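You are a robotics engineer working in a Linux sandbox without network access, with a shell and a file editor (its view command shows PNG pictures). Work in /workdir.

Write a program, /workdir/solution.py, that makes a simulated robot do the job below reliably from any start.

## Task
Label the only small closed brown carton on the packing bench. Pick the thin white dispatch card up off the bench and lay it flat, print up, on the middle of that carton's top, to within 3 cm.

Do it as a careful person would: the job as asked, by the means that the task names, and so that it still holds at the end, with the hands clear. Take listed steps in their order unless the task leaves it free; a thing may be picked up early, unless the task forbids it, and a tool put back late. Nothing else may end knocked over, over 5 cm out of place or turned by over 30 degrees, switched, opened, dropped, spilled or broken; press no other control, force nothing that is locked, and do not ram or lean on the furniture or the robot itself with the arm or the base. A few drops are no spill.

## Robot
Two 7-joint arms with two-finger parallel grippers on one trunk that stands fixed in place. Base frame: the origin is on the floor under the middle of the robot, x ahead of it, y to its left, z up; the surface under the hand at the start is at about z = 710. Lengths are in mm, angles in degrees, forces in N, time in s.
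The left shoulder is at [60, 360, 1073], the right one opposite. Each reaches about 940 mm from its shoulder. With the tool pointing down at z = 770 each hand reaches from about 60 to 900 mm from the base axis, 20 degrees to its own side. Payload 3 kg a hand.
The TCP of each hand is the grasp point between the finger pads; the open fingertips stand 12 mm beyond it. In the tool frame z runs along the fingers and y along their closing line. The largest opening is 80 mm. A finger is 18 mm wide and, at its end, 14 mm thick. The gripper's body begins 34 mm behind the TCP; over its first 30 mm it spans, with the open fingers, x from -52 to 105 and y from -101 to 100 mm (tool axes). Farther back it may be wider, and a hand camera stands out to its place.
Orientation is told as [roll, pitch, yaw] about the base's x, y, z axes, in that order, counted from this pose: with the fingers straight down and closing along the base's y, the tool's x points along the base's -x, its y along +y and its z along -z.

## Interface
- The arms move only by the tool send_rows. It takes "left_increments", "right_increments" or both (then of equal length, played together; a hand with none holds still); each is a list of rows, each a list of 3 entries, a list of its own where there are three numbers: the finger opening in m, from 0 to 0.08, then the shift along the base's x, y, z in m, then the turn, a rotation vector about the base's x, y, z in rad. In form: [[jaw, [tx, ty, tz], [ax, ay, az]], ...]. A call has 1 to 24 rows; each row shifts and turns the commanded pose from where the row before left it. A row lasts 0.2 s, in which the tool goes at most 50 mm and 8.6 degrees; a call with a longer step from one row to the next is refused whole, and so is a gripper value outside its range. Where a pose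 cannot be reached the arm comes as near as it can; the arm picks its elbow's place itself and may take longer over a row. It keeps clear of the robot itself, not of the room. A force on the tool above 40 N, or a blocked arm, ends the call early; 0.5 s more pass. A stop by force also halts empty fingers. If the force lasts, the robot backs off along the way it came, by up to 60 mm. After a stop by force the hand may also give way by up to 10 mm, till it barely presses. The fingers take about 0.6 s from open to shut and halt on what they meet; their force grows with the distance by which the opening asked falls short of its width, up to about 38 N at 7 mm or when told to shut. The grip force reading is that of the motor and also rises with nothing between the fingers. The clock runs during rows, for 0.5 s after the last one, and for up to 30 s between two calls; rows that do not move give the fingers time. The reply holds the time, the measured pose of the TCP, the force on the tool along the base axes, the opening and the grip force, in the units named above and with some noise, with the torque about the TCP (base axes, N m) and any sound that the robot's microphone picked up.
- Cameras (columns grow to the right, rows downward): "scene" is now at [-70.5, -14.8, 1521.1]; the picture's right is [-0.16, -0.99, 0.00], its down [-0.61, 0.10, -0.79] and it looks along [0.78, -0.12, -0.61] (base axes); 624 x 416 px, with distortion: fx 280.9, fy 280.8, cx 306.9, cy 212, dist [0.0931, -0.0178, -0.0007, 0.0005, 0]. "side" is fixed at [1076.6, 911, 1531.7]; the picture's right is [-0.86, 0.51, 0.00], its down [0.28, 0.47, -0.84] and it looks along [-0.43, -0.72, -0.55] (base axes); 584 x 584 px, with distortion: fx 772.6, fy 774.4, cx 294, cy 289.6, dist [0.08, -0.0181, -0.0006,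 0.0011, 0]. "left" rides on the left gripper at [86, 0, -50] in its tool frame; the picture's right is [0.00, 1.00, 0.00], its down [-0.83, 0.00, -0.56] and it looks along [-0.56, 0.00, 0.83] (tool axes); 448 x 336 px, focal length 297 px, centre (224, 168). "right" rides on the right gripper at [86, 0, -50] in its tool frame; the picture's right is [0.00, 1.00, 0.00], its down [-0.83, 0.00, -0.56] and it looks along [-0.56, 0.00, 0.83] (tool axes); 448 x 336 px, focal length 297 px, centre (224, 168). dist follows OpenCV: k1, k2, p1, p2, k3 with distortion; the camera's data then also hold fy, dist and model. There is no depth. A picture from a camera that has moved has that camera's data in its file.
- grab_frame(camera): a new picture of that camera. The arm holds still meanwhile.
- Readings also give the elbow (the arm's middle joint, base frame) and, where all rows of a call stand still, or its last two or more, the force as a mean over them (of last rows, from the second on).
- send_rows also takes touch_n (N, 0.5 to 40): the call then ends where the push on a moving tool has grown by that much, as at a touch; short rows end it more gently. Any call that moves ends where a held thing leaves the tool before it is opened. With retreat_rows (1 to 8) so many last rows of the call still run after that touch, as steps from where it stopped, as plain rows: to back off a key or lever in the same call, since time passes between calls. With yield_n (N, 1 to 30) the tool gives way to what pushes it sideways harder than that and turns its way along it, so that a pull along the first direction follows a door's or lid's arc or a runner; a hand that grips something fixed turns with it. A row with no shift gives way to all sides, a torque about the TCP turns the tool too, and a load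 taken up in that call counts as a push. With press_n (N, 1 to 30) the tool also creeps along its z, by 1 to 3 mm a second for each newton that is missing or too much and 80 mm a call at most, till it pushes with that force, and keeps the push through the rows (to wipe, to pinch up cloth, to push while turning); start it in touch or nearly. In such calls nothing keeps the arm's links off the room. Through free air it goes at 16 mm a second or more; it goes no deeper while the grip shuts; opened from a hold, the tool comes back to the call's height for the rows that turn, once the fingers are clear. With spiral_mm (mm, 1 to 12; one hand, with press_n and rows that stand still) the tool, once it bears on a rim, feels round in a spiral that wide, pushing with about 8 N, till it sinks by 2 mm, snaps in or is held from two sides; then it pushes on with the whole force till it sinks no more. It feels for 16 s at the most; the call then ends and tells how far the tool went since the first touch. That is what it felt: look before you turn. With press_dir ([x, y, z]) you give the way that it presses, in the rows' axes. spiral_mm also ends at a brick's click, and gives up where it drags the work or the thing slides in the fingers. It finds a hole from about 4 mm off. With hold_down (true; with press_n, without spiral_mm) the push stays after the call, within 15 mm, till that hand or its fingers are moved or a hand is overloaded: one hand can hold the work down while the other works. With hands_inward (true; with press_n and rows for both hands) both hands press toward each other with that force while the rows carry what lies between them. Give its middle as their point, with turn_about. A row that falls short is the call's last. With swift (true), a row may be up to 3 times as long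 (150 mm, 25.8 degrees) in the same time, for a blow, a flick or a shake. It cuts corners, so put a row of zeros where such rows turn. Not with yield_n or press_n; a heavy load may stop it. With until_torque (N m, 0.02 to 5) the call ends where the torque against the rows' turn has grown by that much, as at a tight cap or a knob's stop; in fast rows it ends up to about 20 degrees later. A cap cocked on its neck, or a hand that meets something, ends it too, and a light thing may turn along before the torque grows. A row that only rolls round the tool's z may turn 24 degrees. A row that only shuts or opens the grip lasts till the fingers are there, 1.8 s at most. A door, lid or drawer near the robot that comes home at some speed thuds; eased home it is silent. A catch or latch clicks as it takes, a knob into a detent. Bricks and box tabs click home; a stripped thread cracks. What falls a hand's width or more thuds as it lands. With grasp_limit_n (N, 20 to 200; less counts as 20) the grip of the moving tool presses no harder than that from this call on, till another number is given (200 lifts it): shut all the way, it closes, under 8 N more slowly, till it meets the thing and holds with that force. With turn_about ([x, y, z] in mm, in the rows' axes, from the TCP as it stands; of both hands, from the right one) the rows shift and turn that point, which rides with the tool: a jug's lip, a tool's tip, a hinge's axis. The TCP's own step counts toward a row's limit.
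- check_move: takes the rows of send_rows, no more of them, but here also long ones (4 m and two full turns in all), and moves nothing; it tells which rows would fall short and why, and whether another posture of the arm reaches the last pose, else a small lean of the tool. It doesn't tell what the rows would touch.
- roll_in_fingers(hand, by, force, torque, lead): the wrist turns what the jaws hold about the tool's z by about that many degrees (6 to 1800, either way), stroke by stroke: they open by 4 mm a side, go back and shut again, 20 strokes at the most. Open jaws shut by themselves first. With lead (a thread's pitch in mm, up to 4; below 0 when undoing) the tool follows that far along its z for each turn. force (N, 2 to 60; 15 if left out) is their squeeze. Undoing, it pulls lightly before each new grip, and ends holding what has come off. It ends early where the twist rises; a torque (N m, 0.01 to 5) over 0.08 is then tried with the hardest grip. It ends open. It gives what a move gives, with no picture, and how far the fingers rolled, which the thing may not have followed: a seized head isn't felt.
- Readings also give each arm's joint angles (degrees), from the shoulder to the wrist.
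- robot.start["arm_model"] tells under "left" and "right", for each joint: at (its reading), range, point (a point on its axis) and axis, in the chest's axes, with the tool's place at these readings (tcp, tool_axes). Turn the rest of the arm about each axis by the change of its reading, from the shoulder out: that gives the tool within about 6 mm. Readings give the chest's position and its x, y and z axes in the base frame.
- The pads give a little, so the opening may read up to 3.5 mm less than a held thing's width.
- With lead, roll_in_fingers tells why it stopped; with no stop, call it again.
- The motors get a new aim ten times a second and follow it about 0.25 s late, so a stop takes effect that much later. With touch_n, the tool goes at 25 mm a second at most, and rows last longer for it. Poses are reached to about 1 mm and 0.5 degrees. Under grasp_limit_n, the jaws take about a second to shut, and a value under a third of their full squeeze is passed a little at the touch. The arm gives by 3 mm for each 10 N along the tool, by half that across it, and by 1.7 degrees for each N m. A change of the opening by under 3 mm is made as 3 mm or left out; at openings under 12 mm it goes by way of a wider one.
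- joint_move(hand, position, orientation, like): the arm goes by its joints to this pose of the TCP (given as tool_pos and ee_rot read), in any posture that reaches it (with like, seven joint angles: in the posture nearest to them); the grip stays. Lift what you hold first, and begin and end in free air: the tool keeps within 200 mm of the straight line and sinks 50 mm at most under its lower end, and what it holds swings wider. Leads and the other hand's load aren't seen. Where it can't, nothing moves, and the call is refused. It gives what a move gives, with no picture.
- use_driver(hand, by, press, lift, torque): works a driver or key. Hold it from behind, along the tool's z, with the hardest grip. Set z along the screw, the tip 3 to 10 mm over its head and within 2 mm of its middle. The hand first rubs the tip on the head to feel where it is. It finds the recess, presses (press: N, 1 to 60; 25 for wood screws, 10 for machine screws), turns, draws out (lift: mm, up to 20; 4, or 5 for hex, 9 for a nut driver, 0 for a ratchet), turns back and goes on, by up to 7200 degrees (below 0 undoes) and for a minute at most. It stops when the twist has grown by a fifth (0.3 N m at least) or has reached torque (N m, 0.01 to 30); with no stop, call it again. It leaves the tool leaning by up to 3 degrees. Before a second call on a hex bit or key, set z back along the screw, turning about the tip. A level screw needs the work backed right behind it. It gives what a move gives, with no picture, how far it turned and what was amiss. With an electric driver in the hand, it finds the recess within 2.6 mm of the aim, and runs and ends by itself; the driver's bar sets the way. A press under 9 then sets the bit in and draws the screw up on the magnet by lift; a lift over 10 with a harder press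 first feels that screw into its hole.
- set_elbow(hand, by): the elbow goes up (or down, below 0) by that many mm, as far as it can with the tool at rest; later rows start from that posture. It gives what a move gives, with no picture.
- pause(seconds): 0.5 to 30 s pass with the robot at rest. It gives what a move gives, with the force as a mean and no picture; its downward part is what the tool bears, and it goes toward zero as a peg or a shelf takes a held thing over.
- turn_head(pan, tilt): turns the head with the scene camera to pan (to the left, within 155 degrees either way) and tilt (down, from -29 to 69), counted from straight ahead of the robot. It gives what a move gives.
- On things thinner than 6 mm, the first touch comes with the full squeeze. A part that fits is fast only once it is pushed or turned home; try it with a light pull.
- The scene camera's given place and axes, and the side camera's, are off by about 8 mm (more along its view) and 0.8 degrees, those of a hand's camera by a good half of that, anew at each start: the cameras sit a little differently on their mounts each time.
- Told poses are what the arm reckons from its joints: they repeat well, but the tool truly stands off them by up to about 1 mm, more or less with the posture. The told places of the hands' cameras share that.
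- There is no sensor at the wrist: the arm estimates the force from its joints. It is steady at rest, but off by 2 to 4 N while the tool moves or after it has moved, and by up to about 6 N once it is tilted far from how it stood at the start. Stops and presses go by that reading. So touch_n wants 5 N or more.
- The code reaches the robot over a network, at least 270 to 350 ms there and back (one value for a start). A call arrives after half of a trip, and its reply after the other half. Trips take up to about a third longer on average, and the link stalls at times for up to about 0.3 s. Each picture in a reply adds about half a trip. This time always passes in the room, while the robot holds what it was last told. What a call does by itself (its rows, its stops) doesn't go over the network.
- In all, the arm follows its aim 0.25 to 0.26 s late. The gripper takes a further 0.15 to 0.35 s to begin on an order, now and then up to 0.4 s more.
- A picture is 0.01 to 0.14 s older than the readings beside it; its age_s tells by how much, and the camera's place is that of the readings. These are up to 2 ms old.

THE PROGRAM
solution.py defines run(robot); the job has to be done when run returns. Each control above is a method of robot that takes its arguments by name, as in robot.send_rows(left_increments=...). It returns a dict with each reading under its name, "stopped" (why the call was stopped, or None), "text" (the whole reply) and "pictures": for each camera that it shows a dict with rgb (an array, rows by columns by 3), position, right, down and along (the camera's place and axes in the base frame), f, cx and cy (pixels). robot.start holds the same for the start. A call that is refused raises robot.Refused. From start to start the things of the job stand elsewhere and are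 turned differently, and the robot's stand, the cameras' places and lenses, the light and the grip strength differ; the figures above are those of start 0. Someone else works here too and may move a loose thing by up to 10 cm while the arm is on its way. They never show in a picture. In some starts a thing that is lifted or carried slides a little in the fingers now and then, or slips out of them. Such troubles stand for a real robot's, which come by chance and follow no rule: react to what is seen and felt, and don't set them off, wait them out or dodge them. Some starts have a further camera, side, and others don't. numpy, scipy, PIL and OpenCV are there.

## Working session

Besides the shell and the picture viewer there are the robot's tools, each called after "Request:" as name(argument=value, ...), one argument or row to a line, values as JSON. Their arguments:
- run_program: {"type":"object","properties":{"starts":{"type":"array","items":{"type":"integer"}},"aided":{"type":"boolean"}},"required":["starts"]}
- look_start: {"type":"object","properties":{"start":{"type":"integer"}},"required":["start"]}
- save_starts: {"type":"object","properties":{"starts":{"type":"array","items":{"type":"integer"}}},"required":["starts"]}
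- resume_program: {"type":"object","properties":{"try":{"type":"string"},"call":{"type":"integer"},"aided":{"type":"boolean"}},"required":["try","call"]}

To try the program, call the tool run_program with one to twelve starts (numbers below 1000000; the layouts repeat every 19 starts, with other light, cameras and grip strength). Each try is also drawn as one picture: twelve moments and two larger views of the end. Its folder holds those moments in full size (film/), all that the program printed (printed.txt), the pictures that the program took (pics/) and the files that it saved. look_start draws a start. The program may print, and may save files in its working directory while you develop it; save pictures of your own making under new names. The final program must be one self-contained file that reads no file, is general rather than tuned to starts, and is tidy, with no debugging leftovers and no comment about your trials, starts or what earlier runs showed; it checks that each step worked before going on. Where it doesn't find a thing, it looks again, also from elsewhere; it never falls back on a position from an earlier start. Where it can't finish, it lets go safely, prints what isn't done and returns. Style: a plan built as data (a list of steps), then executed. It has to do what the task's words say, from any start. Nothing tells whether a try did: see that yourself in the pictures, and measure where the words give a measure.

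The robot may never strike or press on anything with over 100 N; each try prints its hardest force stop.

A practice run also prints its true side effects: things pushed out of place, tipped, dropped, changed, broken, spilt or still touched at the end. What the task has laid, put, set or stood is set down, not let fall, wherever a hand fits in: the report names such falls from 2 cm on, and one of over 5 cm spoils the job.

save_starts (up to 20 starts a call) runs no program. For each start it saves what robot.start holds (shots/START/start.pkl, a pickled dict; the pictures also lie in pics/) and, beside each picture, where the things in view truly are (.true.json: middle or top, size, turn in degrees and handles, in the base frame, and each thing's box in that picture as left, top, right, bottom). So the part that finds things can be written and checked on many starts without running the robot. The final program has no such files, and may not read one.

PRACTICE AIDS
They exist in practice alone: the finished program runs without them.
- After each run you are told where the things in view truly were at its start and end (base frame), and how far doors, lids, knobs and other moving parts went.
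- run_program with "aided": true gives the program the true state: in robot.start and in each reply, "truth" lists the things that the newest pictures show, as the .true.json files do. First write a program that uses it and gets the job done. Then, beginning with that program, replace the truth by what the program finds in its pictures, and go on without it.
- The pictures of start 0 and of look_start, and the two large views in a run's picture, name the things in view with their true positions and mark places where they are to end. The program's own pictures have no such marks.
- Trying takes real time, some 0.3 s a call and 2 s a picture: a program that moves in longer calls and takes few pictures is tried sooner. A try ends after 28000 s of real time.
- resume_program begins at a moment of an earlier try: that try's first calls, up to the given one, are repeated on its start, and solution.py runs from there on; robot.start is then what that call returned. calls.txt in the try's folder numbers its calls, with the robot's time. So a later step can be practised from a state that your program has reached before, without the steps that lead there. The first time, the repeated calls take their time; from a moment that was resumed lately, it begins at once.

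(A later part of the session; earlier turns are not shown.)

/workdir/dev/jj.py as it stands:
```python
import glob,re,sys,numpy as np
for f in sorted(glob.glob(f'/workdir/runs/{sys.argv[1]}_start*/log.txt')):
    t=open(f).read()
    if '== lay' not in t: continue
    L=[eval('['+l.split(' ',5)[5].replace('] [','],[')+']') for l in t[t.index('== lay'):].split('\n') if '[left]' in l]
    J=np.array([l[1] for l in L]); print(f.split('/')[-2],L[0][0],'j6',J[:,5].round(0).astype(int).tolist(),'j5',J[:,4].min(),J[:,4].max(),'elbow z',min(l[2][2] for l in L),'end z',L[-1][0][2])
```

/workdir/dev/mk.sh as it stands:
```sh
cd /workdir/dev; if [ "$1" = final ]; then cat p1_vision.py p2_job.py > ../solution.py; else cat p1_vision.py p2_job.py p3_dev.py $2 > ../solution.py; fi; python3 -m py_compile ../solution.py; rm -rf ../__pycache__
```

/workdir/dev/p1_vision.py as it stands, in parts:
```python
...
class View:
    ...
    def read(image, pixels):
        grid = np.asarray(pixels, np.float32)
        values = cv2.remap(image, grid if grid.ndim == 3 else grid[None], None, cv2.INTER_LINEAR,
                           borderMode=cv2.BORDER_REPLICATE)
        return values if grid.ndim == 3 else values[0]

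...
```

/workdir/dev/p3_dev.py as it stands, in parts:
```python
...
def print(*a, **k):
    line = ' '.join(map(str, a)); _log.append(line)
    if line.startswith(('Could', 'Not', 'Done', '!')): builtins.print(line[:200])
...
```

Request:
run_program(
  starts=[304,305,306,307,309,310,311,312,313,315,316,320],
  aided=true,
)

```text
start 304: the program ran to its end; ended at 162 s after 95 calls; force stops 0; side effects: none; picture: runs/030_start304/film.png
truly, at the start (base frame, mm): dispatch card middle [700.0, -362.0, 710.0], turned -90.0 degrees; small carton middle [646.0, 277.0, 755.0], turned -119.0 degrees; packing carton front flap middle [920.0, 365.0, 870.0], turned to 6.0 degrees (shut -90.0, open 60.0)
truly, at the end (base frame, mm): dispatch card middle [648.0, 280.0, 801.0], turned -30.0 degrees; small carton middle [646.0, 277.0, 755.0], turned -119.0 degrees
truly, parts that move: packing carton front flap turns from -90 (shut) to 60 (open) degrees: 6 at the start, 6 to 6 on the way, 6 at the end; packing carton right flap turns from -90 (shut) to 60 (open) degrees: 5 at the start, 5 to 5 on the way, 5 at the end; packing carton left flap turns from -90 (shut) to 60 (open) degrees: 7 at the start, 7 to 7 on the way, 7 at the end; packing carton back flap turns from -90 (shut) to 60 (open) degrees: 4 at the start, 4 to 4 on the way, 4 at the end
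Done: the card lies print up on the carton, 4 mm from its middle.

start 305: the program ran to its end; ended at 157 s after 95 calls; force stops 0; side effects: none; picture: runs/030_start305/film.png
truly, at the start (base frame, mm): dispatch card middle [732.0, -295.0, 710.0], turned -90.0 degrees; small carton middle [685.0, 76.0, 755.0], turned -52.0 degrees; packing carton front flap middle [870.0, 365.0, 870.0], turned to 6.0 degrees (shut -90.0, open 60.0); packing carton right flap middle [930.0, 281.0, 866.0], turned to 5.0 degrees (shut -90.0, open 60.0); packing carton back flap middle [989.0, 365.0, 870.0], turned to 4.0 degrees (shut -90.0, open 60.0); packing carton left flap middle [930.0, 450.0, 866.0], turned to 7.0 degrees (shut -90.0, open 60.0); packing carton middle [930.0, 365.0, 773.0], turned -90.0 degrees
truly, at the end (base frame, mm): dispatch card middle [687.0, 76.0, 801.0], turned -51.0 degrees; small carton middle [685.0, 76.0, 755.0], turned -51.0 degrees
truly, parts that move: packing carton front flap turns from -90 (shut) to 60 (open) degrees: 6 at the start, 6 to 6 on the way, 6 at the end; packing carton right flap turns from -90 (shut) to 60 (open) degrees: 5 at the start, 5 to 5 on the way, 5 at the end; packing carton back flap turns from -90 (shut) to 60 (open) degrees: 4 at the start, 4 to 4 on the way, 4 at the end; packing carton left flap turns from -90 (shut) to 60 (open) degrees: 7 at the start, 7 to 7 on the way, 7 at the end; sheet end turns from -120 (shut) to 120 (open) degrees: 0 at the start, 0 to 0 on the way, 0 at the end
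Done: the card lies print up on the carton, 3 mm from its middle.

start 306: the program ran to its end; ended at 151 s after 94 calls; force stops 0; side effects: none; picture: runs/030_start306/film.png
truly, at the start (base frame, mm): dispatch card middle [724.0, -344.0, 710.0], turned -90.0 degrees; small carton middle [750.0, 36.0, 755.0], turned -11.0 degrees
truly, at the end (base frame, mm): dispatch card middle [745.0, 37.0, 801.0], turned -101.0 degrees; small carton middle [750.0, 36.0, 755.0], turned -11.0 degrees
truly, parts that move: packing carton right flap turns from -90 (shut) to 60 (open) degrees: 5 at the start, 5 to 5 on the way, 5 at the end; packing carton front flap turns from -90 (shut) to 60 (open) degrees: 6 at the start, 6 to 6 on the way, 6 at the end
Done: the card lies print up on the carton, 4 mm from its middle.

start 307: the program ran to its end; ended at 171 s after 94 calls; force stops 0; side effects: none; picture: runs/030_start307/film.png
truly, at the start (base frame, mm): dispatch card middle [706.0, -275.0, 710.0], turned -90.0 degrees; small carton middle [581.0, 304.0, 755.0], turned -136.0 degrees; packing carton front flap middle [870.0, 365.0, 870.0], turned to 6.0 degrees (shut -90.0, open 60.0)
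truly, at the end (base frame, mm): dispatch card middle [579.0, 302.0, 801.0], turned -46.0 degrees; small carton middle [581.0, 304.0, 755.0], turned -136.0 degrees
truly, parts that move: packing carton front flap turns from -90 (shut) to 60 (open) degrees: 6 at the start, 6 to 6 on the way, 6 at the end; packing carton right flap turns from -90 (shut) to 60 (open) degrees: 5 at the start, 5 to 5 on the way, 5 at the end; sheet end turns from -120 (shut) to 120 (open) degrees: 0 at the start, 0 to 0 on the way, 0 at the end; packing carton left flap turns from -90 (shut) to 60 (open) degrees: 7 at the start, 7 to 7 on the way, 7 at the end; packing carton back flap turns from -90 (shut) to 60 (open) degrees: 4 at the start, 4 to 4 on the way, 4 at the end
Done: the card lies print up on the carton, 1 mm from its middle.

start 309: the program ran to its end; ended at 169 s after 94 calls; force stops 0; side effects: none; picture: runs/030_start309/film.png
truly, at the start (base frame, mm): dispatch card middle [690.0, -177.0, 710.0], turned -90.0 degrees; small carton middle [623.0, 358.0, 755.0], turned 163.0 degrees; packing carton front flap middle [870.0, 365.0, 870.0], turned to 6.0 degrees (shut -90.0, open 60.0); packing carton right flap middle [930.0, 280.0, 866.0], turned to 5.0 degrees (shut -90.0, open 60.0); packing carton left flap middle [930.0, 450.0, 866.0], turned to 7.0 degrees (shut -90.0, open 60.0); packing carton middle [930.0, 365.0, 773.0], turned -90.0 degrees; packing carton back flap middle [989.0, 365.0, 870.0], turned to 4.0 degrees (shut -90.0, open 60.0)
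truly, at the end (base frame, mm): dispatch card middle [622.0, 354.0, 801.0], turned -18.0 degrees; small carton middle [623.0, 358.0, 755.0], turned 163.0 degrees
truly, parts that move: packing carton front flap turns from -90 (shut) to 60 (open) degrees: 6 at the start, 6 to 6 on the way, 6 at the end; packing carton right flap turns from -90 (shut) to 60 (open) degrees: 5 at the start, 5 to 5 on the way, 5 at the end; packing carton left flap turns from -90 (shut) to 60 (open) degrees: 7 at the start, 7 to 7 on the way, 7 at the end; packing carton back flap turns from -90 (shut) to 60 (open) degrees: 4 at the start, 4 to 4 on the way, 4 at the end; parcel scale tare button slides from 0 (shut) to 2 (open) mm: -0 at the start, -0 to -0 on the way, -0 at the end
Done: the card lies print up on the carton, 3 mm from its middle.

start 310: the program ran to its end; ended at 164 s after 95 calls; force stops 0; side effects: none; picture: runs/030_start310/film.png
truly, at the start (base frame, mm): dispatch card middle [763.0, -286.0, 710.0], turned -90.0 degrees; small carton middle [786.0, 55.0, 755.0], turned -159.0 degrees
truly, at the end (base frame, mm): dispatch card middle [788.0, 57.0, 801.0], turned -70.0 degrees; small carton middle [786.0, 55.0, 755.0], turned -159.0 degrees
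truly, parts that move: sheet end turns from -120 (shut) to 120 (open) degrees: 0 at the start, 0 to 0 on the way, 0 at the end; packing carton right flap turns from -90 (shut) to 60 (open) degrees: 5 at the start, 5 to 5 on the way, 5 at the end; packing carton front flap turns from -90 (shut) to 60 (open) degrees: 6 at the start, 6 to 6 on the way, 6 at the end
Done: the card lies print up on the carton, 4 mm from its middle.

start 311: the program ran to its end; ended at 167 s after 95 calls; force stops 0; side effects: none; picture: runs/030_start311/film.png
truly, at the start (base frame, mm): dispatch card middle [743.0, -4.0, 710.0], turned -90.0 degrees; small carton middle [757.0, 217.0, 755.0], turned -148.0 degrees; packing carton front flap middle [870.0, 365.0, 870.0], turned to 6.0 degrees (shut -90.0, open 60.0)
truly, at the end (base frame, mm): dispatch card middle [755.0, 215.0, 801.0], turned -59.0 degrees; small carton middle [757.0, 217.0, 755.0], turned -148.0 degrees
truly, parts that move: packing carton front flap turns from -90 (shut) to 60 (open) degrees: 6 at the start, 6 to 6 on the way, 6 at the end; packing carton right flap turns from -90 (shut) to 60 (open) degrees: 5 at the start, 5 to 5 on the way, 5 at the end; packing carton back flap turns from -90 (shut) to 60 (open) degrees: 4 at the start, 4 to 4 on the way, 4 at the end; packing carton left flap turns from -90 (shut) to 60 (open) degrees: 7 at the start, 7 to 7 on the way, 7 at the end
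Done: the card lies print up on the carton, 2 mm from its middle.

start 312: the program ran to its end; ended at 165 s after 95 calls; force stops 0; side effects: none; picture: runs/030_start312/film.png
truly, at the start (base frame, mm): dispatch card middle [785.0, -233.0, 710.0], turned -90.0 degrees; small carton middle [846.0, 11.0, 755.0], turned -83.0 degrees; packing carton front flap middle [870.0, 365.0, 870.0], turned to 6.0 degrees (shut -90.0, open 60.0); packing carton right flap middle [930.0, 281.0, 866.0], turned to 5.0 degrees (shut -90.0, open 60.0); packing carton back flap middle [989.0, 365.0, 870.0], turned to 4.0 degrees (shut -90.0, open 60.0); packing carton left flap middle [930.0, 450.0, 866.0], turned to 7.0 degrees (shut -90.0, open 60.0); packing carton middle [930.0, 365.0, 773.0], turned -90.0 degrees
truly, at the end (base frame, mm): dispatch card middle [852.0, 12.0, 801.0], turned -81.0 degrees; small carton middle [846.0, 11.0, 755.0], turned -83.0 degrees
truly, parts that move: packing carton front flap turns from -90 (shut) to 60 (open) degrees: 6 at the start, 6 to 6 on the way, 6 at the end; packing carton right flap turns from -90 (shut) to 60 (open) degrees: 5 at the start, 5 to 5 on the way, 5 at the end; packing carton back flap turns from -90 (shut) to 60 (open) degrees: 4 at the start, 4 to 4 on the way, 4 at the end; packing carton left flap turns from -90 (shut) to 60 (open) degrees: 7 at the start, 7 to 7 on the way, 7 at the end; sheet end turns from -120 (shut) to 120 (open) degrees: 0 at the start, 0 to 0 on the way, 0 at the end; sheet end turns from -120 (shut) to 120 (open) degrees: 0 at the start, 0 to 0 on the way, 0 at the end; sheet end turns from -120 (shut) to 120 (open) degrees: 0 at the start, 0 to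 0 on the way, 0 at the end; sheet end turns from -120 (shut) to 120 (open) degrees: -0 at the start, -0 to -0 on the way, -0 at the end
Done: the card lies print up on the carton, 8 mm from its middle.

start 313: the program ran to its end; ended at 153 s after 94 calls; force stops 0; side effects: none; picture: runs/030_start313/film.png
truly, at the start (base frame, mm): dispatch card middle [733.0, -325.0, 710.0], turned -90.0 degrees; small carton middle [889.0, 22.0, 755.0], turned -82.0 degrees
truly, at the end (base frame, mm): dispatch card middle [891.0, 23.0, 801.0], turned -80.0 degrees; small carton middle [889.0, 22.0, 755.0], turned -82.0 degrees
truly, parts that move: packing carton right flap turns from -90 (shut) to 60 (open) degrees: 5 at the start, 5 to 5 on the way, 5 at the end; packing carton front flap turns from -90 (shut) to 60 (open) degrees: 6 at the start, 6 to 6 on the way, 6 at the end; packing carton back flap turns from -90 (shut) to 60 (open) degrees: 4 at the start, 4 to 4 on the way, 4 at the end
Done: the card lies print up on the carton, 4 mm from its middle.

start 315: the program ran to its end; ended at 214 s after 117 calls; force stops 0; side effects: none; picture: runs/030_start315/film.png
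truly, at the start (base frame, mm): dispatch card middle [828.0, -358.0, 710.0], turned -90.0 degrees; small carton middle [768.0, 254.0, 755.0], turned -23.0 degrees; packing carton front flap middle [920.0, 315.0, 870.0], turned to 6.0 degrees (shut -90.0, open 60.0); packing carton right flap middle [980.0, 230.0, 866.0], turned to 5.0 degrees (shut -90.0, open 60.0); packing carton middle [980.0, 315.0, 773.0], turned -90.0 degrees; packing carton left flap middle [980.0, 400.0, 866.0], turned to 7.0 degrees (shut -90.0, open 60.0)
truly, at the end (base frame, mm): dispatch card middle [777.0, 248.0, 801.0], turned -97.0 degrees; small carton middle [768.0, 254.0, 755.0], turned -23.0 degrees
truly, parts that move: packing carton front flap turns from -90 (shut) to 60 (open) degrees: 6 at the start, 6 to 6 on the way, 6 at the end; packing carton right flap turns from -90 (shut) to 60 (open) degrees: 5 at the start, 5 to 5 on the way, 5 at the end; packing carton left flap turns from -90 (shut) to 60 (open) degrees: 7 at the start, 7 to 7 on the way, 7 at the end; packing carton back flap turns from -90 (shut) to 60 (open) degrees: 4 at the start, 4 to 4 on the way, 4 at the end; sheet end turns from -120 (shut) to 120 (open) degrees: 0 at the start, 0 to 0 on the way, 0 at the end; sheet end turns from -120 (shut) to 120 (open) degrees: 0 at the start, 0 to 0 on the way, 0 at the end; sheet end turns from -120 (shut) to 120 (open) degrees: 0 at the start, 0 to 0 on the way, 0 at the end; sheet end turns from -120 (shut) to 120 (open) degrees: 0 at the start, 0 to 0 on the way, 0 at the end
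Done: the card lies print up on the carton, 10 mm from its middle.

start 316: the program ran to its end; ended at 157 s after 93 calls; force stops 0; side effects: none; picture: runs/030_start316/film.png
truly, at the start (base frame, mm): dispatch card middle [746.0, -261.0, 710.0], turned -90.0 degrees; small carton middle [801.0, 51.0, 755.0], turned 111.0 degrees; packing carton front flap middle [920.0, 415.0, 870.0], turned to 6.0 degrees (shut -90.0, open 60.0)
truly, at the end (base frame, mm): dispatch card middle [801.0, 52.0, 801.0], turned -69.0 degrees; small carton middle [801.0, 51.0, 755.0], turned 111.0 degrees
truly, parts that move: packing carton front flap turns from -90 (shut) to 60 (open) degrees: 6 at the start, 6 to 6 on the way, 6 at the end; packing carton right flap turns from -90 (shut) to 60 (open) degrees: 5 at the start, 5 to 5 on the way, 5 at the end
Done: the card lies print up on the carton, 3 mm from its middle.

start 320: the program ran to its end; ended at 152 s after 93 calls; force stops 0; side effects: none; picture: runs/030_start320/film.png
truly, at the start (base frame, mm): dispatch card middle [600.0, -303.0, 710.0], turned -90.0 degrees; small carton middle [692.0, 92.0, 755.0], turned -30.0 degrees
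truly, at the end (base frame, mm): dispatch card middle [689.0, 92.0, 801.0], turned -118.0 degrees; small carton middle [692.0, 92.0, 755.0], turned -30.0 degrees
truly, parts that move: packing carton right flap turns from -90 (shut) to 60 (open) degrees: 5 at the start, 5 to 5 on the way, 5 at the end; packing carton front flap turns from -90 (shut) to 60 (open) degrees: 6 at the start, 6 to 6 on the way, 6 at the end
Done: the card lies print up on the carton, 3 mm from its middle.
```

```bash
cd /workdir/dev; cat > mg.py <<'E'
import glob,re,sys
for f in sorted(glob.glob(f'/workdir/runs/{sys.argv[1]}_start*/log.txt')):
    t=open(f).read()
    card=[float(x) for x in re.findall(r'   card .* yaw \S+ (\S+) ink',t)]; k=re.findall(r'   carton .* err (\S+) (\S+) \S+ yaw (\S+) (\S+)',t)
    ink=re.findall(r'ink (\S+)',t)
    print(f.split('/')[-2][4:],'card min',min(card),'None',len(re.findall(r'(card|carton) \d+ None|edge None',t)),'carton',k[-1:] ,'n',len(k),'ink',ink[-1],'mount',re.findall(r'mount .* (\S+)',t),'chg',max(map(float,re.findall(r'change (\S+)',t)),default=-1),'strokes',t.count('stroke '),'moved',t.count('False'),'!!' if re.search('Could|MOVED|stop\]|Trace',t) else '')
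E
python3 mg.py 030
```

```text
start304 card min 0.74 None 0 carton [('0.8', '-3.7', '0.1', '0.85')] n 2 ink 0.073 mount ['0.23'] chg 0.0 strokes 2 moved 1 
start305 card min 0.92 None 0 carton [('0.4', '-2.4', '1.0', '0.84')] n 2 ink 0.081 mount ['0.19'] chg 0.0 strokes 2 moved 0 
start306 card min 0.92 None 0 carton [('-0.4', '-2.1', '-0.9', '0.96')] n 2 ink 0.131 mount ['0.13'] chg 0.0 strokes 2 moved 1 
start307 card min 0.96 None 0 carton [('-1.5', '-2.2', '-0.3', '0.81')] n 2 ink 0.044 mount ['0.28'] chg 0.0 strokes 2 moved 0 
start309 card min 0.68 None 0 carton [('3.3', '-3.1', '0.4', '0.89')] n 2 ink 0.080 mount ['0.25'] chg 0.0 strokes 2 moved 0 
start310 card min 0.94 None 0 carton [('-0.0', '-0.6', '0.2', '0.84')] n 2 ink 0.150 mount ['0.12'] chg 0.0 strokes 2 moved 0 
start311 card min 0.82 None 0 carton [('-1.3', '-1.1', '-0.4', '0.78')] n 2 ink 0.108 mount ['0.19'] chg 0.0 strokes 2 moved 0 
start312 card min 0.92 None 0 carton [('-1.4', '-2.5', '1.4', '0.90')] n 2 ink 0.101 mount ['0.15'] chg 0.0 strokes 2 moved 0 
start313 card min 0.9 None 0 carton [('-1.3', '-2.0', '0.8', '0.89')] n 2 ink 0.142 mount ['0.2'] chg 0.0 strokes 2 moved 1 
start315 card min 0.9 None 0 carton [('-0.7', '-1.4', '0.1', '0.94')] n 2 ink 0.107 mount ['0.17'] chg 0.0 strokes 4 moved 0 
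start316 card min 0.96 None 0 carton [('-0.3', '-1.0', '0.2', '0.87')] n 2 ink 0.078 mount ['0.21'] chg 0.0 strokes 2 moved 0 
start320 card min 0.88 None 0 carton [('0.5', '-0.7', '0.7', '0.91')] n 2 ink 0.118 mount ['0.22'] chg 0.0 strokes 2 moved 0 /workdir/dev/mg.py:6: SyntaxWarning: invalid escape sequence '\]'
  print(f.split('/')[-2][4:],'card min',min(card),'None',len(re.findall(r'(card|carton) \d+ None|edge None',t)),'carton',k[-1:] ,'n',len(k),'ink',ink[-1],'mount',re.findall(r'mount .* (\S+)',t),'chg',max(map(float,re.findall(r'change (\S+)',t)),default=-1),'strokes',t.count('stroke '),'moved',t.count('False'),'!!' if re.search('Could|MOVED|stop\]|Trace',t) else '')
```

```bash
cd /workdir/dev; sed -n '/== slide/,$p' ../runs/030_start315/log.txt | cut -c1-140 | grep -v "under\|change"; python3 jj.py 030 | cut -c1-170
```

```text
== slide the card over the bench's edge call 31 t 45.1 cpu 4
   stroke right [-128.   31.   -0.] aim [ 700. -327.  710.]
   card 43 true [702.0, -330.0, 710.0] -91.0 tilt 0 err 0.2 -0.4 0.0 yaw 0.2 1.00 ink 0.112
   stroke right [-130.   41.   -0.] aim [ 573. -290.  710.]
   card 55 true [576.0, -289.0, 710.0] -91.0 tilt 0 err -0.3 0.1 0.0 yaw -0.7 1.00 ink 0.113
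   stroke right [-1. 70. -0.] aim [ 574. -219.  710.]
   card 66 true [576.0, -220.0, 710.0] -92.0 tilt 0 err -0.3 -0.4 0.0 yaw 0.2 1.00 ink 0.112
   stroke right [-3. 80. -0.] aim [ 573. -140.  710.]
   card 77 true [576.0, -139.0, 710.0] -92.0 tilt 0 err -0.5 0.0 0.0 yaw -0.3 1.00 ink 0.112
== take the card by its faces call 77 t 138.6 cpu 5
   [left] 84 [485.5, -180.2, 766.2] [53.3, 61.5, 17.1, 82.5, -88.3, 82.6, 51.6] [229.1, 93.3, 1154.9] [-0.2, 0.0, 0.2]
   [left] 85 [484.3, -181.3, 715.9] [53.9, 68.9, 17.1, 76.6, -90.2, 82.4, 53.0] [231.1, 85.0, 1113.0] [-1.7, -1.2, -0.9]
   card 86 true [576.0, -139.0, 710.0] -92.0 tilt 0 err 0.4 0.1 0.0 yaw -0.5 1.00 ink 0.104
   [left] 87 [522.8, -163.2, 711.8] [61.0, 79.9, 7.4, 64.8, -96.6, 93.8, 54.0] [207.9, 70.0, 1047.9] [-2.3, -0.2, 0.2]
   [left] 88 [522.8, -163.3, 711.2] [61.2, 80.3, 7.2, 64.3, -96.7, 94.0, 54.2] [208.1, 70.0, 1044.9] [-1.9, 0.4, -0.6]
   [left] 89 [522.9, -163.3, 711.1] [61.2, 80.3, 7.2, 64.3, -96.7, 94.0, 54.2] [208.1, 70.0, 1044.9] [-1.9, 0.3, -0.6]
   [left] 90 [553.4, -162.9, 825.5] [58.1, 64.0, 7.4, 77.1, -97.2, 92.8, 50.6] [219.9, 83.2, 1138.0] [1.1, -0.3, -0.1]
   [left] 91 [553.1, -163.6, 934.9] [57.8, 49.9, 7.3, 86.1, -95.7, 92.3, 45.6] [208.1, 105.1, 1214.2] [-1.1, -0.9, -1.5]
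   card 94 true [606.0, -139.0, 935.0] -92.0 tilt 0 err 0.2 0.6 -0.7 yaw -0.0 0.95 ink 0.115
== carry the card to the carton call 94 t 167.3 cpu 6
   [left] 99 [708.5, 241.1, 935.2] [24.8, 22.7, -9.8, 123.0, -142.2, 45.4, 65.4] [245.0, 290.0, 1333.0] [-1.6, -0.7, -1.4]
   card 100 true [764.0, 253.0, 922.0] -105.0 tilt 15 err 0.3 -0.4 -0.8 yaw 0.4 0.90 ink 0.115
== lay the card down call 100 t 177.5 cpu 6
   [left] 101 [710.6, 241.4, 843.0] [23.9, 35.3, -7.8, 119.2, -144.1, 52.7, 72.2] [291.8, 269.0, 1284.0] [-0.7, 0.2, -1.4]
   card 102 true [766.0, 254.0, 830.0] -105.0 tilt 15 err 0.4 -0.3 -1.0 yaw 1.5 0.93 ink 0.113
   [left] 103 [710.4, 240.9, 830.9] [23.8, 36.8, -7.5, 118.5, -144.5, 52.9, 72.8] [298.2, 267.2, 1277.0] [-1.3, 1.7, -2.8]
   [left] 104 [711.0, 240.8, 836.7] [23.7, 36.1, -7.6, 118.7, -144.5, 52.4, 72.4] [295.1, 269.1, 1279.9] [-0.2, 1.1, -1.7]
   [left] 105 [713.7, 239.4, 837.4] [23.0, 35.4, -7.8, 116.5, -141.6, 44.8, 66.5] [293.9, 273.0, 1283.2] [0.8, 1.7, -0.2]
   [left] 106 [715.9, 239.6, 837.7] [22.3, 35.1, -8.5, 114.2, -137.4, 37.4, 59.2] [294.0, 277.0, 1285.0] [0.8, 2.9, 0.4]
   [left] 107 [718.1, 239.1, 838.3] [21.9, 35.2, -9.6, 111.4, -130.1, 29.4, 49.3] [296.1, 280.0, 1284.9] [0.5, -0.6, -0.6]
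   [left] 108 [719.7, 237.2, 839.8] [23.8, 35.6, -12.9, 109.5, -120.9, 23.3, 38.8] [295.9, 276.2, 1283.1] [-0.6, -1.2, -1.3]
   [left] 109 [683.2, 248.1, 838.7] [24.7, 31.6, -15.4, 115.7, -106.5, 18.3, 20.8] [281.0, 281.9, 1300.1] [-0.8, 0.7, -0.2]
   [left] 112 [682.8, 248.6, 974.5] [24.0, 14.0, -14.9, 123.2, -82.5, 19.8, -9.1] [209.0, 317.1, 1359.9] [0.7, -0.8, 0.4]
   card 115 true [777.0, 248.0, 801.0] -97.0 tilt 0 err -0.9 -0.2 0.0 yaw -0.6 1.00 ink 0.107
== check the result call 115 t 207.9 cpu 6
Done: the card lies print up on the carton, 10 mm from its middle.
030_start304 [617.5, 234.2, 842.3] j6 [60, 60, 60, 55, 50, 45, 40, 36, 48] j5 -72.5 -51.2 elbow z 1258.1 end z 975.0
030_start305 [645.8, 42.2, 841.9] j6 [68, 68, 68, 63, 58, 54, 50, 47, 56] j5 -78.9 -50.5 elbow z 1220.9 end z 973.8
030_start306 [697.7, 37.3, 843.0] j6 [42, 43, 42, 34, 26, 18, 12, 10, 18] j5 -137.0 -62.4 elbow z 1243.0 end z 975.2
030_start307 [542.0, 268.7, 841.7] j6 [63, 62, 62, 57, 50, 44, 38, 32, 44] j5 -95.1 -64.1 elbow z 1310.1 end z 973.9
030_start309 [601.1, 312.9, 842.1] j6 [55, 55, 55, 50, 45, 40, 35, 31, 46] j5 -71.7 -55.8 elbow z 1261.2 end z 974.8
030_start310 [738.0, 36.7, 842.8] j6 [48, 48, 49, 44, 39, 35, 33, 32, 40] j5 -99.1 -56.6 elbow z 1201.0 end z 974.6
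030_start311 [710.9, 189.0, 842.8] j6 [55, 55, 55, 49, 43, 38, 34, 30, 37] j5 -106.1 -60.7 elbow z 1250.8 end z 975.0
030_start312 [793.3, 0.6, 843.9] j6 [36, 36, 36, 31, 28, 25, 26, 27, 35] j5 -107.3 -55.9 elbow z 1158.7 end z 974.8
030_start313 [837.1, 14.2, 843.2] j6 [31, 32, 31, 27, 25, 24, 26, 28, 35] j5 -105.9 -55.6 elbow z 1124.9 end z 974.4
030_start315 [710.6, 241.4, 843.0] j6 [53, 53, 52, 45, 37, 29, 23, 18, 20] j5 -144.5 -82.5 elbow z 1277.0 end z 974.5
030_start316 [750.8, 31.6, 842.8] j6 [48, 48, 48, 43, 39, 36, 34, 34, 41] j5 -98.8 -56.7 elbow z 1191.1 end z 974.0
030_start320 [635.7, 93.4, 843.7] j6 [56, 57, 56, 48, 40, 33, 27, 22, 21] j5 -145.3 -86.3 elbow z 1288.2 end z 974.3
```

```bash
cd /workdir/dev; sh mk.sh final; wc /workdir/solution.py; cat /workdir/solution.py | head -520
```

```text
 1148  6235 52534 /workdir/solution.py
"""Lay the dispatch card, print up, on the middle of the small carton's top.

The card is too thin to pinch off the bench, so one hand slides it part way over the
bench's front edge. The left hand, held level, takes it by its faces and lays it down.
The right hand's camera watches every step. Lengths are in mm and angles in degrees.
"""
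import itertools
from collections import namedtuple

import cv2
import numpy as np
from scipy.optimize import least_squares, minimize
from scipy.spatial.transform import Rotation

# The job's things. A thing's own x runs along its short side.
CARD = np.array([105.0, 148.0])
CARTON = np.array([102.0, 138.0])
CARTON_HEIGHT = 91.0
BENCH_HEIGHT = 710.0
WORK_AREA = ((380.0, 1040.0), (-620.0, 640.0))
TOLERANCE = 30.0

# The robot.
SHOULDERS = {"left": np.array([60.0, 360.0, 1073.0]), "right": np.array([60.0, -360.0, 1073.0])}
ARM_LENGTH, WRIST_OFFSET, TOOL_LENGTH = 719.0, 88.0, 207.0
FINGERTIP, FINGER_WIDTH, FINGER_THICKNESS, PALM = 12.0, 18.0, 15.0, 34.0
BODY = (np.array([[-52, -104], [40, -104], [40, 104], [-52, 104]], float),
        np.array([[40, -30], [108, -30], [108, 30], [40, 30]], float))
CAMERA_AT, CAMERA_SLANT = np.array([86.0, 0.0, -50.0]), 34.3
MOUNT_SHIFT, MOUNT_TURN = 40.0, 4.0     # the most by which a camera may sit off its told pose
LEVEL_POSTURE = [70, 50, -10, 118, -110, 70, 80]
DOWN_POSTURE = [0, 0, 0, 135, 0, 45, 0]

# The way of working.
PRESS = 14.0            # N on the card while it is slid
STROKE = 140.0          # longest slide between two looks
LOST_MOTION = 3.0       # of each slide, as the arm gives
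GRIP_DEPTH = 13.0       # fingertips past the card's edge
TIP_ROOM = 15.0         # between the fingertips and the bench's edge at the grip
BALANCE = 15.0          # the least by which the card's middle stays over the bench
LAY_TILT = 15.0         # of the card as it meets the carton; the level hand then clears the bench
LAY_SWING = (20, 67)    # of the laying hand from its arm's direction; less would straighten the wrist
RAMP_TILT = 40.0        # of the lower finger, steep enough not to drag the card's edge along
WELL_CENTRED = 22.0     # a card that lands farther from the middle is slid towards it
CHANGE = 300.0          # square mm by which two views differ at least when the carton has moved
TRAVEL_HEIGHT = BENCH_HEIGHT + 225.0
OVER_LEFT_HAND = BENCH_HEIGHT + 410.0
ATTEMPTS = 6

UP = np.array([0.0, 0.0, 1.0])
DOWN_AXES = np.diag([-1.0, 1.0, -1.0])
CORNERS = np.array([[-0.5, -0.5], [0.5, -0.5], [0.5, 0.5], [-0.5, 0.5]])

Pose = namedtuple("Pose", "at axes")
Edge = namedtuple("Edge", "at inward")
BENCH = Pose(BENCH_HEIGHT * UP, np.eye(3))


# ---------------------------------------------------------------- geometry

def turn(axis, degrees):
    return Rotation.from_rotvec(np.radians(degrees) * np.asarray(axis, float)).as_matrix()


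def heading(degrees):
    return np.array([np.cos(np.radians(degrees)), np.sin(np.radians(degrees)), 0.0])


def bearing(vector):
    return float(np.degrees(np.arctan2(vector[1], vector[0])))


def wrap(degrees, period):
    return (degrees + period / 2) % period - period / 2


def gap(a, b):
    """Level distance between two points."""
    return float(np.hypot(a[0] - b[0], a[1] - b[1]))


def flat(x, y, z, yaw):
    return Pose(np.array([x, y, z], float), turn(UP, yaw))


def yaw_of(pose):
    return bearing(pose.axes[:, 0])


def place(pose, points):
    """Points given in a pose's own axes (two or three numbers each), in the base frame."""
    points = np.asarray(points, float)
    return pose.at + points @ pose.axes[:, :points.shape[-1]].T


def chain(outer, inner):
    return Pose(place(outer, inner.at), outer.axes @ inner.axes)


def inverse(pose):
    return Pose(-pose.at @ pose.axes, pose.axes.T)


def moved(pose, shift):
    return Pose(pose.at + shift, pose.axes)


def lifted_to(pose, height):
    return moved(pose, (height - pose.at[2]) * UP)


def shifted(pose, x, y, yaw, z=0.0):
    """A pose moved along its own axes and turned about its own z."""
    return Pose(place(pose, [x, y, z]), pose.axes @ turn(UP, yaw))


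def between(a, b, share):
    twist = Rotation.from_matrix(b.axes @ a.axes.T).as_rotvec()
    return Pose(a.at + share * (b.at - a.at), Rotation.from_rotvec(share * twist).as_matrix() @ a.axes)


def outline(pose, size):
    return place(pose, CORNERS * size)


def clearance(a, b):
    """The widest level gap that a side of either of two convex outlines leaves to the other."""
    a, b = np.asarray(a)[:, :2], np.asarray(b)[:, :2]
    sides = np.vstack([np.roll(a, 1, 0) - a, np.roll(b, 1, 0) - b])
    normals = sides[:, ::-1] * [1, -1] / np.maximum(np.hypot(*sides.T), 1e-9)[:, None]
    on_a, on_b = a @ normals.T, b @ normals.T
    return float(np.maximum(on_a.min(0) - on_b.max(0), on_b.min(0) - on_a.max(0)).max())


def lattice(size, count):
    """Evenly spread points in a centred rectangle."""
    steps = (np.arange(count) + 0.5) / count - 0.5
    return np.stack(np.meshgrid(steps, steps), -1).reshape(-1, 2) * size


# ---------------------------------------------------------------- pictures

def blur(image, sigma):
    return cv2.GaussianBlur(image, (0, 0), sigma)


class View:
    """A picture with its camera, and the colour maps that the finders work on."""

    def __init__(self, picture, on_hand, mount=None):
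        self.picture = picture
        self.fits_distance = on_hand and mount is None
        self.at, self.axes = self.camera(np.zeros(6) if mount is None else mount)
        self.focal = np.array([picture["f"], picture.get("fy", picture["f"])])
        self.centre = np.array([picture["cx"], picture["cy"]])
        self.lens = np.asarray(picture.get("dist", np.zeros(5)), float)
        rgb = np.asarray(picture["rgb"], np.float32) + 4
        self.open = np.ones(rgb.shape[:2], np.float32)
        if on_hand:
            rows, columns = np.indices(rgb.shape[:2])
            self.open[(rows - self.centre[1] > 0.22 * self.focal[1])
                      & (abs(columns - self.centre[0]) > 0.3 * self.focal[0])] = 0

        self.light = np.log(blur(rgb, 0.8))
        soft = np.log(blur(rgb, 1.3))
        red, yellow = soft[..., 0] - soft[..., 1], soft[..., 1] - soft[..., 2]
        coloured = (yellow > 0.3) & (red > -0.05) & (soft[..., 1] > np.log(50))
        if coloured.sum() < 500:
            coloured = yellow >= np.percentile(yellow, 95)
        # From here on, colours are counted from that of the bench's wood.
        red, yellow, green, blue = (channel - np.median(channel[coloured])
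                                    for channel in (red, yellow, soft[..., 1], soft[..., 2]))
        self.warm = np.clip((yellow + 0.42) / 0.15, 0, 1) * np.clip((red + 0.13) / 0.05, 0, 1)
        self.paper = (1 - self.warm) * np.clip((blue + 0.7) / 0.3, 0, 1)
        # Grain and shade shift the wood's red and yellow together; cardboard is redder than that.
        redder = blur(red - 0.3 * yellow - 0.015 * green, 1.0)
        self.brown = self.warm * np.clip((redder - 0.015) / 0.035, 0, 1)
        self.wood = self.warm - self.brown

    def camera(self, mount):
        """The camera's place and axes, corrected by a shift and a turn in its own axes."""
        axes = np.column_stack([self.picture[name] for name in ("right", "down", "along")])
        return (np.asarray(self.picture["position"], float) + axes @ mount[:3],
                axes @ Rotation.from_rotvec(mount[3:], degrees=True).as_matrix())

    def project(self, points, mount=None):
        at, axes = (self.at, self.axes) if mount is None else self.camera(mount)
        local = (points - at) @ axes
        plane = np.clip(local[..., :2] / np.maximum(local[..., 2:], 1.0), -1.6, 1.6)
        radius = (plane ** 2).sum(-1, keepdims=True)
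        return plane * (1 + self.lens[0] * radius + self.lens[1] * radius ** 2) * self.focal + self.centre

    @staticmethod
    def read(image, pixels):
        grid = np.asarray(pixels, np.float32)
        values = cv2.remap(image, grid if grid.ndim == 3 else grid[None], None, cv2.INTER_LINEAR,
                           borderMode=cv2.BORDER_REPLICATE)
        return values if grid.ndim == 3 else values[0]

    def sees(self, pixels):
        inside = ((pixels > 2) & (pixels < np.array(self.open.shape[::-1]) - 3)).all(-1)
        return inside & (self.read(self.open, pixels) > 0.99)

    def hide(self, points):
        """Leave out the part of the picture that a convex body with these corners covers."""
        hull = cv2.convexHull(np.round(self.project(points)).astype(np.int32))
        cv2.fillConvexPoly(self.open, hull, 0)

    def mean(self, image, points):
        """Mean of a map over those of the points that are in sight."""
        pixels = self.project(points)
        seen = self.sees(pixels)
        return float(self.read(image, pixels)[seen].mean()) if seen.any() else 0.0

    def steps(self, image, lines, middle, width):
        """Inside less outside value of a map along lines, and where that is in sight."""
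        ends = self.project(np.asarray(lines))
        along = ends[:, 1] - ends[:, 0]
        inward = along[:, ::-1] * [1, -1] / np.maximum(np.hypot(*along.T), 1e-6)[:, None]
        inward *= np.sign(((self.project(middle) - ends[:, 0]) * inward).sum(1))[:, None]
        pixels = ends[:, :1] + np.linspace(0.06, 0.94, 24)[:, None] * along[:, None]
        inner, outer = pixels + width * inward[:, None], pixels - width * inward[:, None]
        return self.read(image, inner) - self.read(image, outer), self.sees(pixels)


def climb(score, start, steps):
    """The nearest peak of a score, and its height."""
    start = np.asarray(start, float)
    simplex = np.vstack([start, start + np.diag(steps)])
    best = minimize(lambda numbers: -score(*numbers), start, method="Nelder-Mead",
                    options=dict(initial_simplex=simplex, xatol=0.1, fatol=1e-3, maxfev=250))
    return best.x, -best.fun


def peaks(scores, count, spacing):
    """Rows and columns of the highest, well separated peaks of a map."""
    scores = scores.copy()
    for _ in range(count):
        row, column = np.unravel_index(scores.argmax(), scores.shape)
        yield row, column
        cv2.circle(scores, (int(column), int(row)), spacing, -9.0, -1)


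def plan_grid(area, cell):
    return np.stack(np.meshgrid(np.arange(*area[0], cell), np.arange(*area[1], cell)), -1)


def around(point, reach):
    return tuple((value - reach, value + reach) for value in point[:2])


def sides(corners):
    return np.stack([corners, np.roll(corners, -1, 0)], 1)


# ---------------------------------------------------------------- finding the card

def card_steps(view, card, image, width):
    return view.steps(image, sides(outline(card, CARD)), card.at, width)


def fit_card(view, guess):
    """The card's pose, moved in its plane till its outline lies on the picture's edges.

    For a hand's camera that is not gauged, the card's distance is fitted too.
    """
    sight = (view.at - guess.at) / np.linalg.norm(view.at - guess.at)

    def card(x, y, yaw, nearer=0.0):
        return moved(shifted(guess, x, y, yaw), np.clip(nearer, -MOUNT_SHIFT, MOUNT_SHIFT) * sight)

    steps = [2.0, 2.0, 2.0] + [6.0] * view.fits_distance
    numbers = np.zeros(len(steps))
    for sigma in (1.5, 0.3):
        blue = blur(view.light[..., 2], sigma)

        def score(*move):
            step, seen = card_steps(view, card(*move), blue, sigma + 0.8)
            return (np.tanh(step / 0.6) * seen).mean()

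        numbers, _ = climb(score, numbers, steps)
    return card(*numbers)


def card_support(view, card):
    """How much of the card's outline the picture bears out; 0 where it is not a card."""
    step, seen = card_steps(view, card, view.light[..., 2], 1.5)
    found = ((step > 0.08) & seen).mean(1)
    is_paper = view.mean(view.paper, place(card, lattice(CARD - 8, 12))) > 0.75
    return float(found.mean()) if is_paper and (found > 0.35).sum() >= 3 else 0.0


def find_card(view, area, plane=BENCH, support=0.65):
    """The card's pose in a plane, searched over an area of the plane's own x and y; or None."""
    cell = 3.0
    grid = plan_grid(around(np.mean(area, 1), np.ptp(area, 1).max() / 2 + 90), cell)
    pixels = view.project(place(plane, grid))
    seen = view.sees(pixels)
    down, across = np.gradient(blur(view.read(view.light[..., 2], pixels), 1.0))
    strength = seen / (np.hypot(down, across) + 0.06)
    # Summed over a rectangle, this gives the inward slope along its rim, less what is not paper.
    inflow = -np.gradient(down * strength, axis=0) - np.gradient(across * strength, axis=1)
    worth = (inflow * cell / (2 * CARD.sum())
             + np.where(seen, view.read(view.paper, pixels) - 1, -0.3) * cell ** 2 / CARD.prod())
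    yaws = np.arange(-90.0, 90.0, 5.0)
    stencil = plan_grid(around((0, 0), 93), cell) + cell / 2
    scores = np.stack([
        cv2.filter2D(worth.astype(np.float32), -1, np.clip(
            (CARD / 2 - abs(stencil @ turn(UP, yaw)[:2, :2])) / cell + 0.5, 0, 1).prod(-1))
        for yaw in yaws])
    allowed = (abs(grid - np.mean(area, 1)) <= np.ptp(area, 1) / 2).all(-1)
    fits = [fit_card(view, shifted(plane, *grid[peak], yaws[scores[:, peak[0], peak[1]].argmax()]))
            for peak in peaks(np.where(allowed, scores.max(0), -9).astype(np.float32), 3, 12)]
    best = max(fits, key=lambda card: card_support(view, card))
    return best if card_support(view, best) > support else None


def ink(view, card):
    """Share of the card's face that is print: fine marks darker than the paper around them."""
    grid = plan_grid([(-half, half) for half in CARD / 2 - 4], 1.0)
    pixels = view.project(place(card, grid))
    grey = view.read(view.light[..., 1], pixels)
    marks = cv2.morphologyEx(grey, cv2.MORPH_BLACKHAT, np.ones((9, 9), np.uint8)) > 0.1
    seen = view.sees(pixels)
    return float((marks & seen).sum() / max(seen.sum(), 1))


def shows_print(view, card):
    return ink(view, card) > 0.01


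# ---------------------------------------------------------------- finding the carton

def carton_lines(view, carton):
    """The carton's edges that a camera sees: four of its top, those of its foot, two upright.

    Also gives which of the four sides face the camera.
    """
    top = outline(carton, CARTON)
    foot = top - CARTON_HEIGHT * UP
    middles = (top + np.roll(top, -1, 0)) / 2
    facing = ((middles - carton.at) * (view.at - middles)).sum(1) > 0
    upright = np.stack([top, foot], 1)[facing != np.roll(facing, 1)]
    return np.vstack([sides(top), sides(foot)[facing], upright]), facing


def rim_sum(view, lines, facing, values):
    """The sum of values along the edges at which the carton's brown ends.

    A glossy side may mirror the bench; then the brown ends at its top edge, not at its foot.
    """
    values = values.mean(1) * np.hypot(*np.diff(view.project(lines), axis=1)[:, 0].T)
    top, foot, upright = np.split(values, [4, 4 + facing.sum()])
    return float(top[~facing].sum() + np.maximum(top[facing], foot).sum() + upright.sum())


def carton_score(view, carton, brown, width, sharp=0.0):
    """How well the carton's rim parts brown from the rest, and its edges lie on sharp ones."""
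    lines, facing = carton_lines(view, carton)
    step, seen = view.steps(brown, lines, carton.at, width)
    score = rim_sum(view, lines, facing, step * seen) / rim_sum(view, lines, facing, np.ones_like(step))
    if sharp:
        contrast = abs(view.steps(view.light, lines, carton.at, 1.2)[0].mean(-1))
        score += sharp * float((np.tanh(contrast / 0.3) * seen).mean())
    return score


def carton_support(view, carton):
    """How much of the carton's rim the picture bears out; 0 where it is not a carton."""
    lines, facing = carton_lines(view, carton)
    step, seen = view.steps(blur(view.brown, 1.0), lines, carton.at, 4.0)
    found, in_sight, whole = (rim_sum(view, lines, facing, values)
                              for values in ((step > 0.2) & seen, seen, np.ones_like(step)))
    is_brown = view.mean(view.wood, place(carton, lattice(CARTON * 0.85, 8))) < 0.3
    return found / max(in_sight, 0.85 * whole) * is_brown


def fit_carton(view, carton):
    """The pose of the carton's top, moved till the carton's edges lie on the picture's."""
    scale = view.focal[0] / np.linalg.norm(carton.at - view.at)
    stages = [(7 * scale, 9 * scale, 0.0, 10.0), (1.5, 3.0, 0.5, 4.0), (0.5, 2.0, 1.5, 2.0)]
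    for sigma, width, sharp, step in stages:
        brown = blur(view.brown, sigma)
        move, _ = climb(lambda *move: carton_score(view, shifted(carton, *move), brown, width, sharp),
                        np.zeros(3), [step] * 3)
        carton = shifted(carton, *move)
    return carton


def find_carton(view, area):
    """The pose of the small carton's top, searched over an area of the bench; or None."""
    cell = 6.0
    grid = plan_grid(area, cell)
    pixels = view.project(place(moved(BENCH, CARTON_HEIGHT / 2 * UP), grid))
    brown = view.read(view.brown, pixels) * view.sees(pixels)
    blobs = blur(brown, 30 / cell) - 0.7 * blur(brown, 80 / cell)
    fits = []
    for peak in peaks(blobs.astype(np.float32), 4, 15):
        if blobs[peak] < 0.15:
            break
        scale = view.focal[0] / np.linalg.norm(place(BENCH, grid[peak]) - view.at)
        soft = blur(view.brown, 9 * scale)
        guesses = [flat(*(grid[peak] + offset), BENCH_HEIGHT + CARTON_HEIGHT, yaw)
                   for offset in lattice(60, 3) for yaw in range(0, 180, 15)]
        guesses.sort(key=lambda guess: -carton_score(view, guess, soft, 12 * scale))
        other = next(g for g in guesses if abs(wrap(yaw_of(g) - yaw_of(guesses[0]), 180)) > 40)
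        pair = [fit_carton(view, guess) for guess in (guesses[0], other)]
        fits.append(max(pair, key=lambda fit: carton_score(view, fit, view.brown, 2.0, 1.0)))
    best = max(fits, key=lambda fit: carton_support(view, fit), default=None)
    return best if fits and carton_support(view, best) > 0.6 else None


def changed_area(before, after, carton):
    """The area near the carton that is brown in one of two views from one place, wood in the other."""
    cell = 4.0
    points = place(lifted_to(carton, carton.at[2] - CARTON_HEIGHT / 2), plan_grid(around((0, 0), 170), cell))
    maps = []
    for view in (before, after):
        pixels = view.project(points)
        maps.append([(view.read(image, pixels) > 0.8) & view.sees(pixels) for image in (view.brown, view.wood)])
    (was_brown, was_wood), (is_brown, is_wood) = maps
    changed = (was_brown & is_wood | was_wood & is_brown).astype(np.uint8)
    return float(cv2.morphologyEx(changed, cv2.MORPH_OPEN, np.ones((3, 3), np.uint8)).sum() * cell ** 2)


# ---------------------------------------------------------------- finding the bench's edge

def find_edge(view):
    """The bench's front edge, as the line where wood begins; or None."""
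    cell = 2.0
    grid = plan_grid((WORK_AREA[0], around(view.at, 480)[1]), cell)
    pixels = view.project(place(BENCH, grid))
    seen, warm = view.sees(pixels), view.read(view.warm, pixels) > 0.5
    run = 8
    before = cv2.blur((seen & ~warm).astype(np.float32), (run, 1), anchor=(run - 1, 0))
    after = cv2.blur((seen & warm).astype(np.float32), (run, 1), anchor=(0, 0))
    begins = (before[:, :-1] > 0.8) & (after[:, 1:] > 0.8) & ~warm[:, :-1] & warm[:, 1:]
    rows = np.flatnonzero(begins.any(1))
    points = grid[rows, begins[rows].argmax(1)] + [cell / 2, 0]
    if len(points) < 50:
        return None
    lines = []
    for slant in np.arange(-20.0, 20.1, 0.5):
        depths = points @ heading(slant)[:2]
        lines += list(abs(depths[::4, None] - depths) < 2.5)
    # Wood also begins behind a card that lies at the edge, but only for the card's length.
    points = points[max(lines, key=lambda near: near.sum() * points[near, 1].std())]
    if len(points) < 50 or np.ptp(points[:, 1]) < 170:
        return None
    slope = np.polyfit(points[:, 1], points[:, 0], 1)[0]
    return Edge(place(BENCH, points.mean(0)), heading(-np.degrees(np.arctan(slope))))


def fit_mount(sightings):
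    """The camera's shift and turn on its mount, from views of the card as it lay still.

    Gives these six numbers and the error that is left, in pixels.
    """
    first = sightings[0][1]
    corners = []
    for view, card in sightings:
        half_turns = round((yaw_of(first) - yaw_of(card)) / 180)
        corners.append(view.project(outline(shifted(card, 0, 0, 180 * half_turns), CARD)))

    def errors(numbers):
        model = outline(flat(numbers[6], numbers[7], BENCH_HEIGHT, numbers[8]), CARD)
        misses = [(view.project(model, numbers[:6]) - seen).ravel()
                  for (view, _), seen in zip(sightings, corners)]
        return np.concatenate(misses + [numbers[:3] / 10, numbers[3:6]])

    best = least_squares(errors, [0] * 6 + [*first.at[:2], yaw_of(first)])
    return best.x[:6], float(np.sqrt(np.mean(best.fun[:-6] ** 2)))


# ---------------------------------------------------------------- the hands

class Setback(Exception):
    """A step did not work out; the text says what was seen or felt."""


def down_axes(yaw, lean=0.0):
    """Fingers down, or leaning ahead from that."""
    return turn(UP, yaw) @ turn([0, 1, 0], -lean) @ DOWN_AXES


def level_axes(yaw, pitch=0.0):
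    """Fingers level, one above the other, or pitched down from that."""
    return turn(UP, yaw) @ turn([0, 1, 0], pitch) @ np.array([[0, 0, 1], [1, 0, 0], [0, 1, 0]])


def in_reach(side, pose, spare=12.0):
    flange = (place(pose, [0, 0, -TOOL_LENGTH]) - SHOULDERS[side]) @ pose.axes
    return np.hypot(flange[2], np.hypot(*flange[:2]) - WRIST_OFFSET) < ARM_LENGTH - spare


def outward(side, point):
    """The direction from a shoulder to a point."""
    return bearing(point - SHOULDERS[side])


def viewpoint(target, yaw, distance, elevation):
    """The tool's pose from which its camera looks down at a target."""
    axes = down_axes(yaw, 90 - elevation - CAMERA_SLANT + 3)
    sight = np.cos(np.radians(elevation)) * heading(yaw) - np.sin(np.radians(elevation)) * UP
    return Pose(target - distance * sight - axes @ CAMERA_AT, axes)


class Hand:
    """One arm, moved through poses in the base frame."""

    def __init__(self, robot, side):
        self.robot, self.side = robot, side
        self.reply = robot.start
        self.jaw = min(80.0, self.reading("gripper_width"))

    def reading(self, name):
        return self.reply[f"{self.side}_{name}"]

    @property
    def pose(self):
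```

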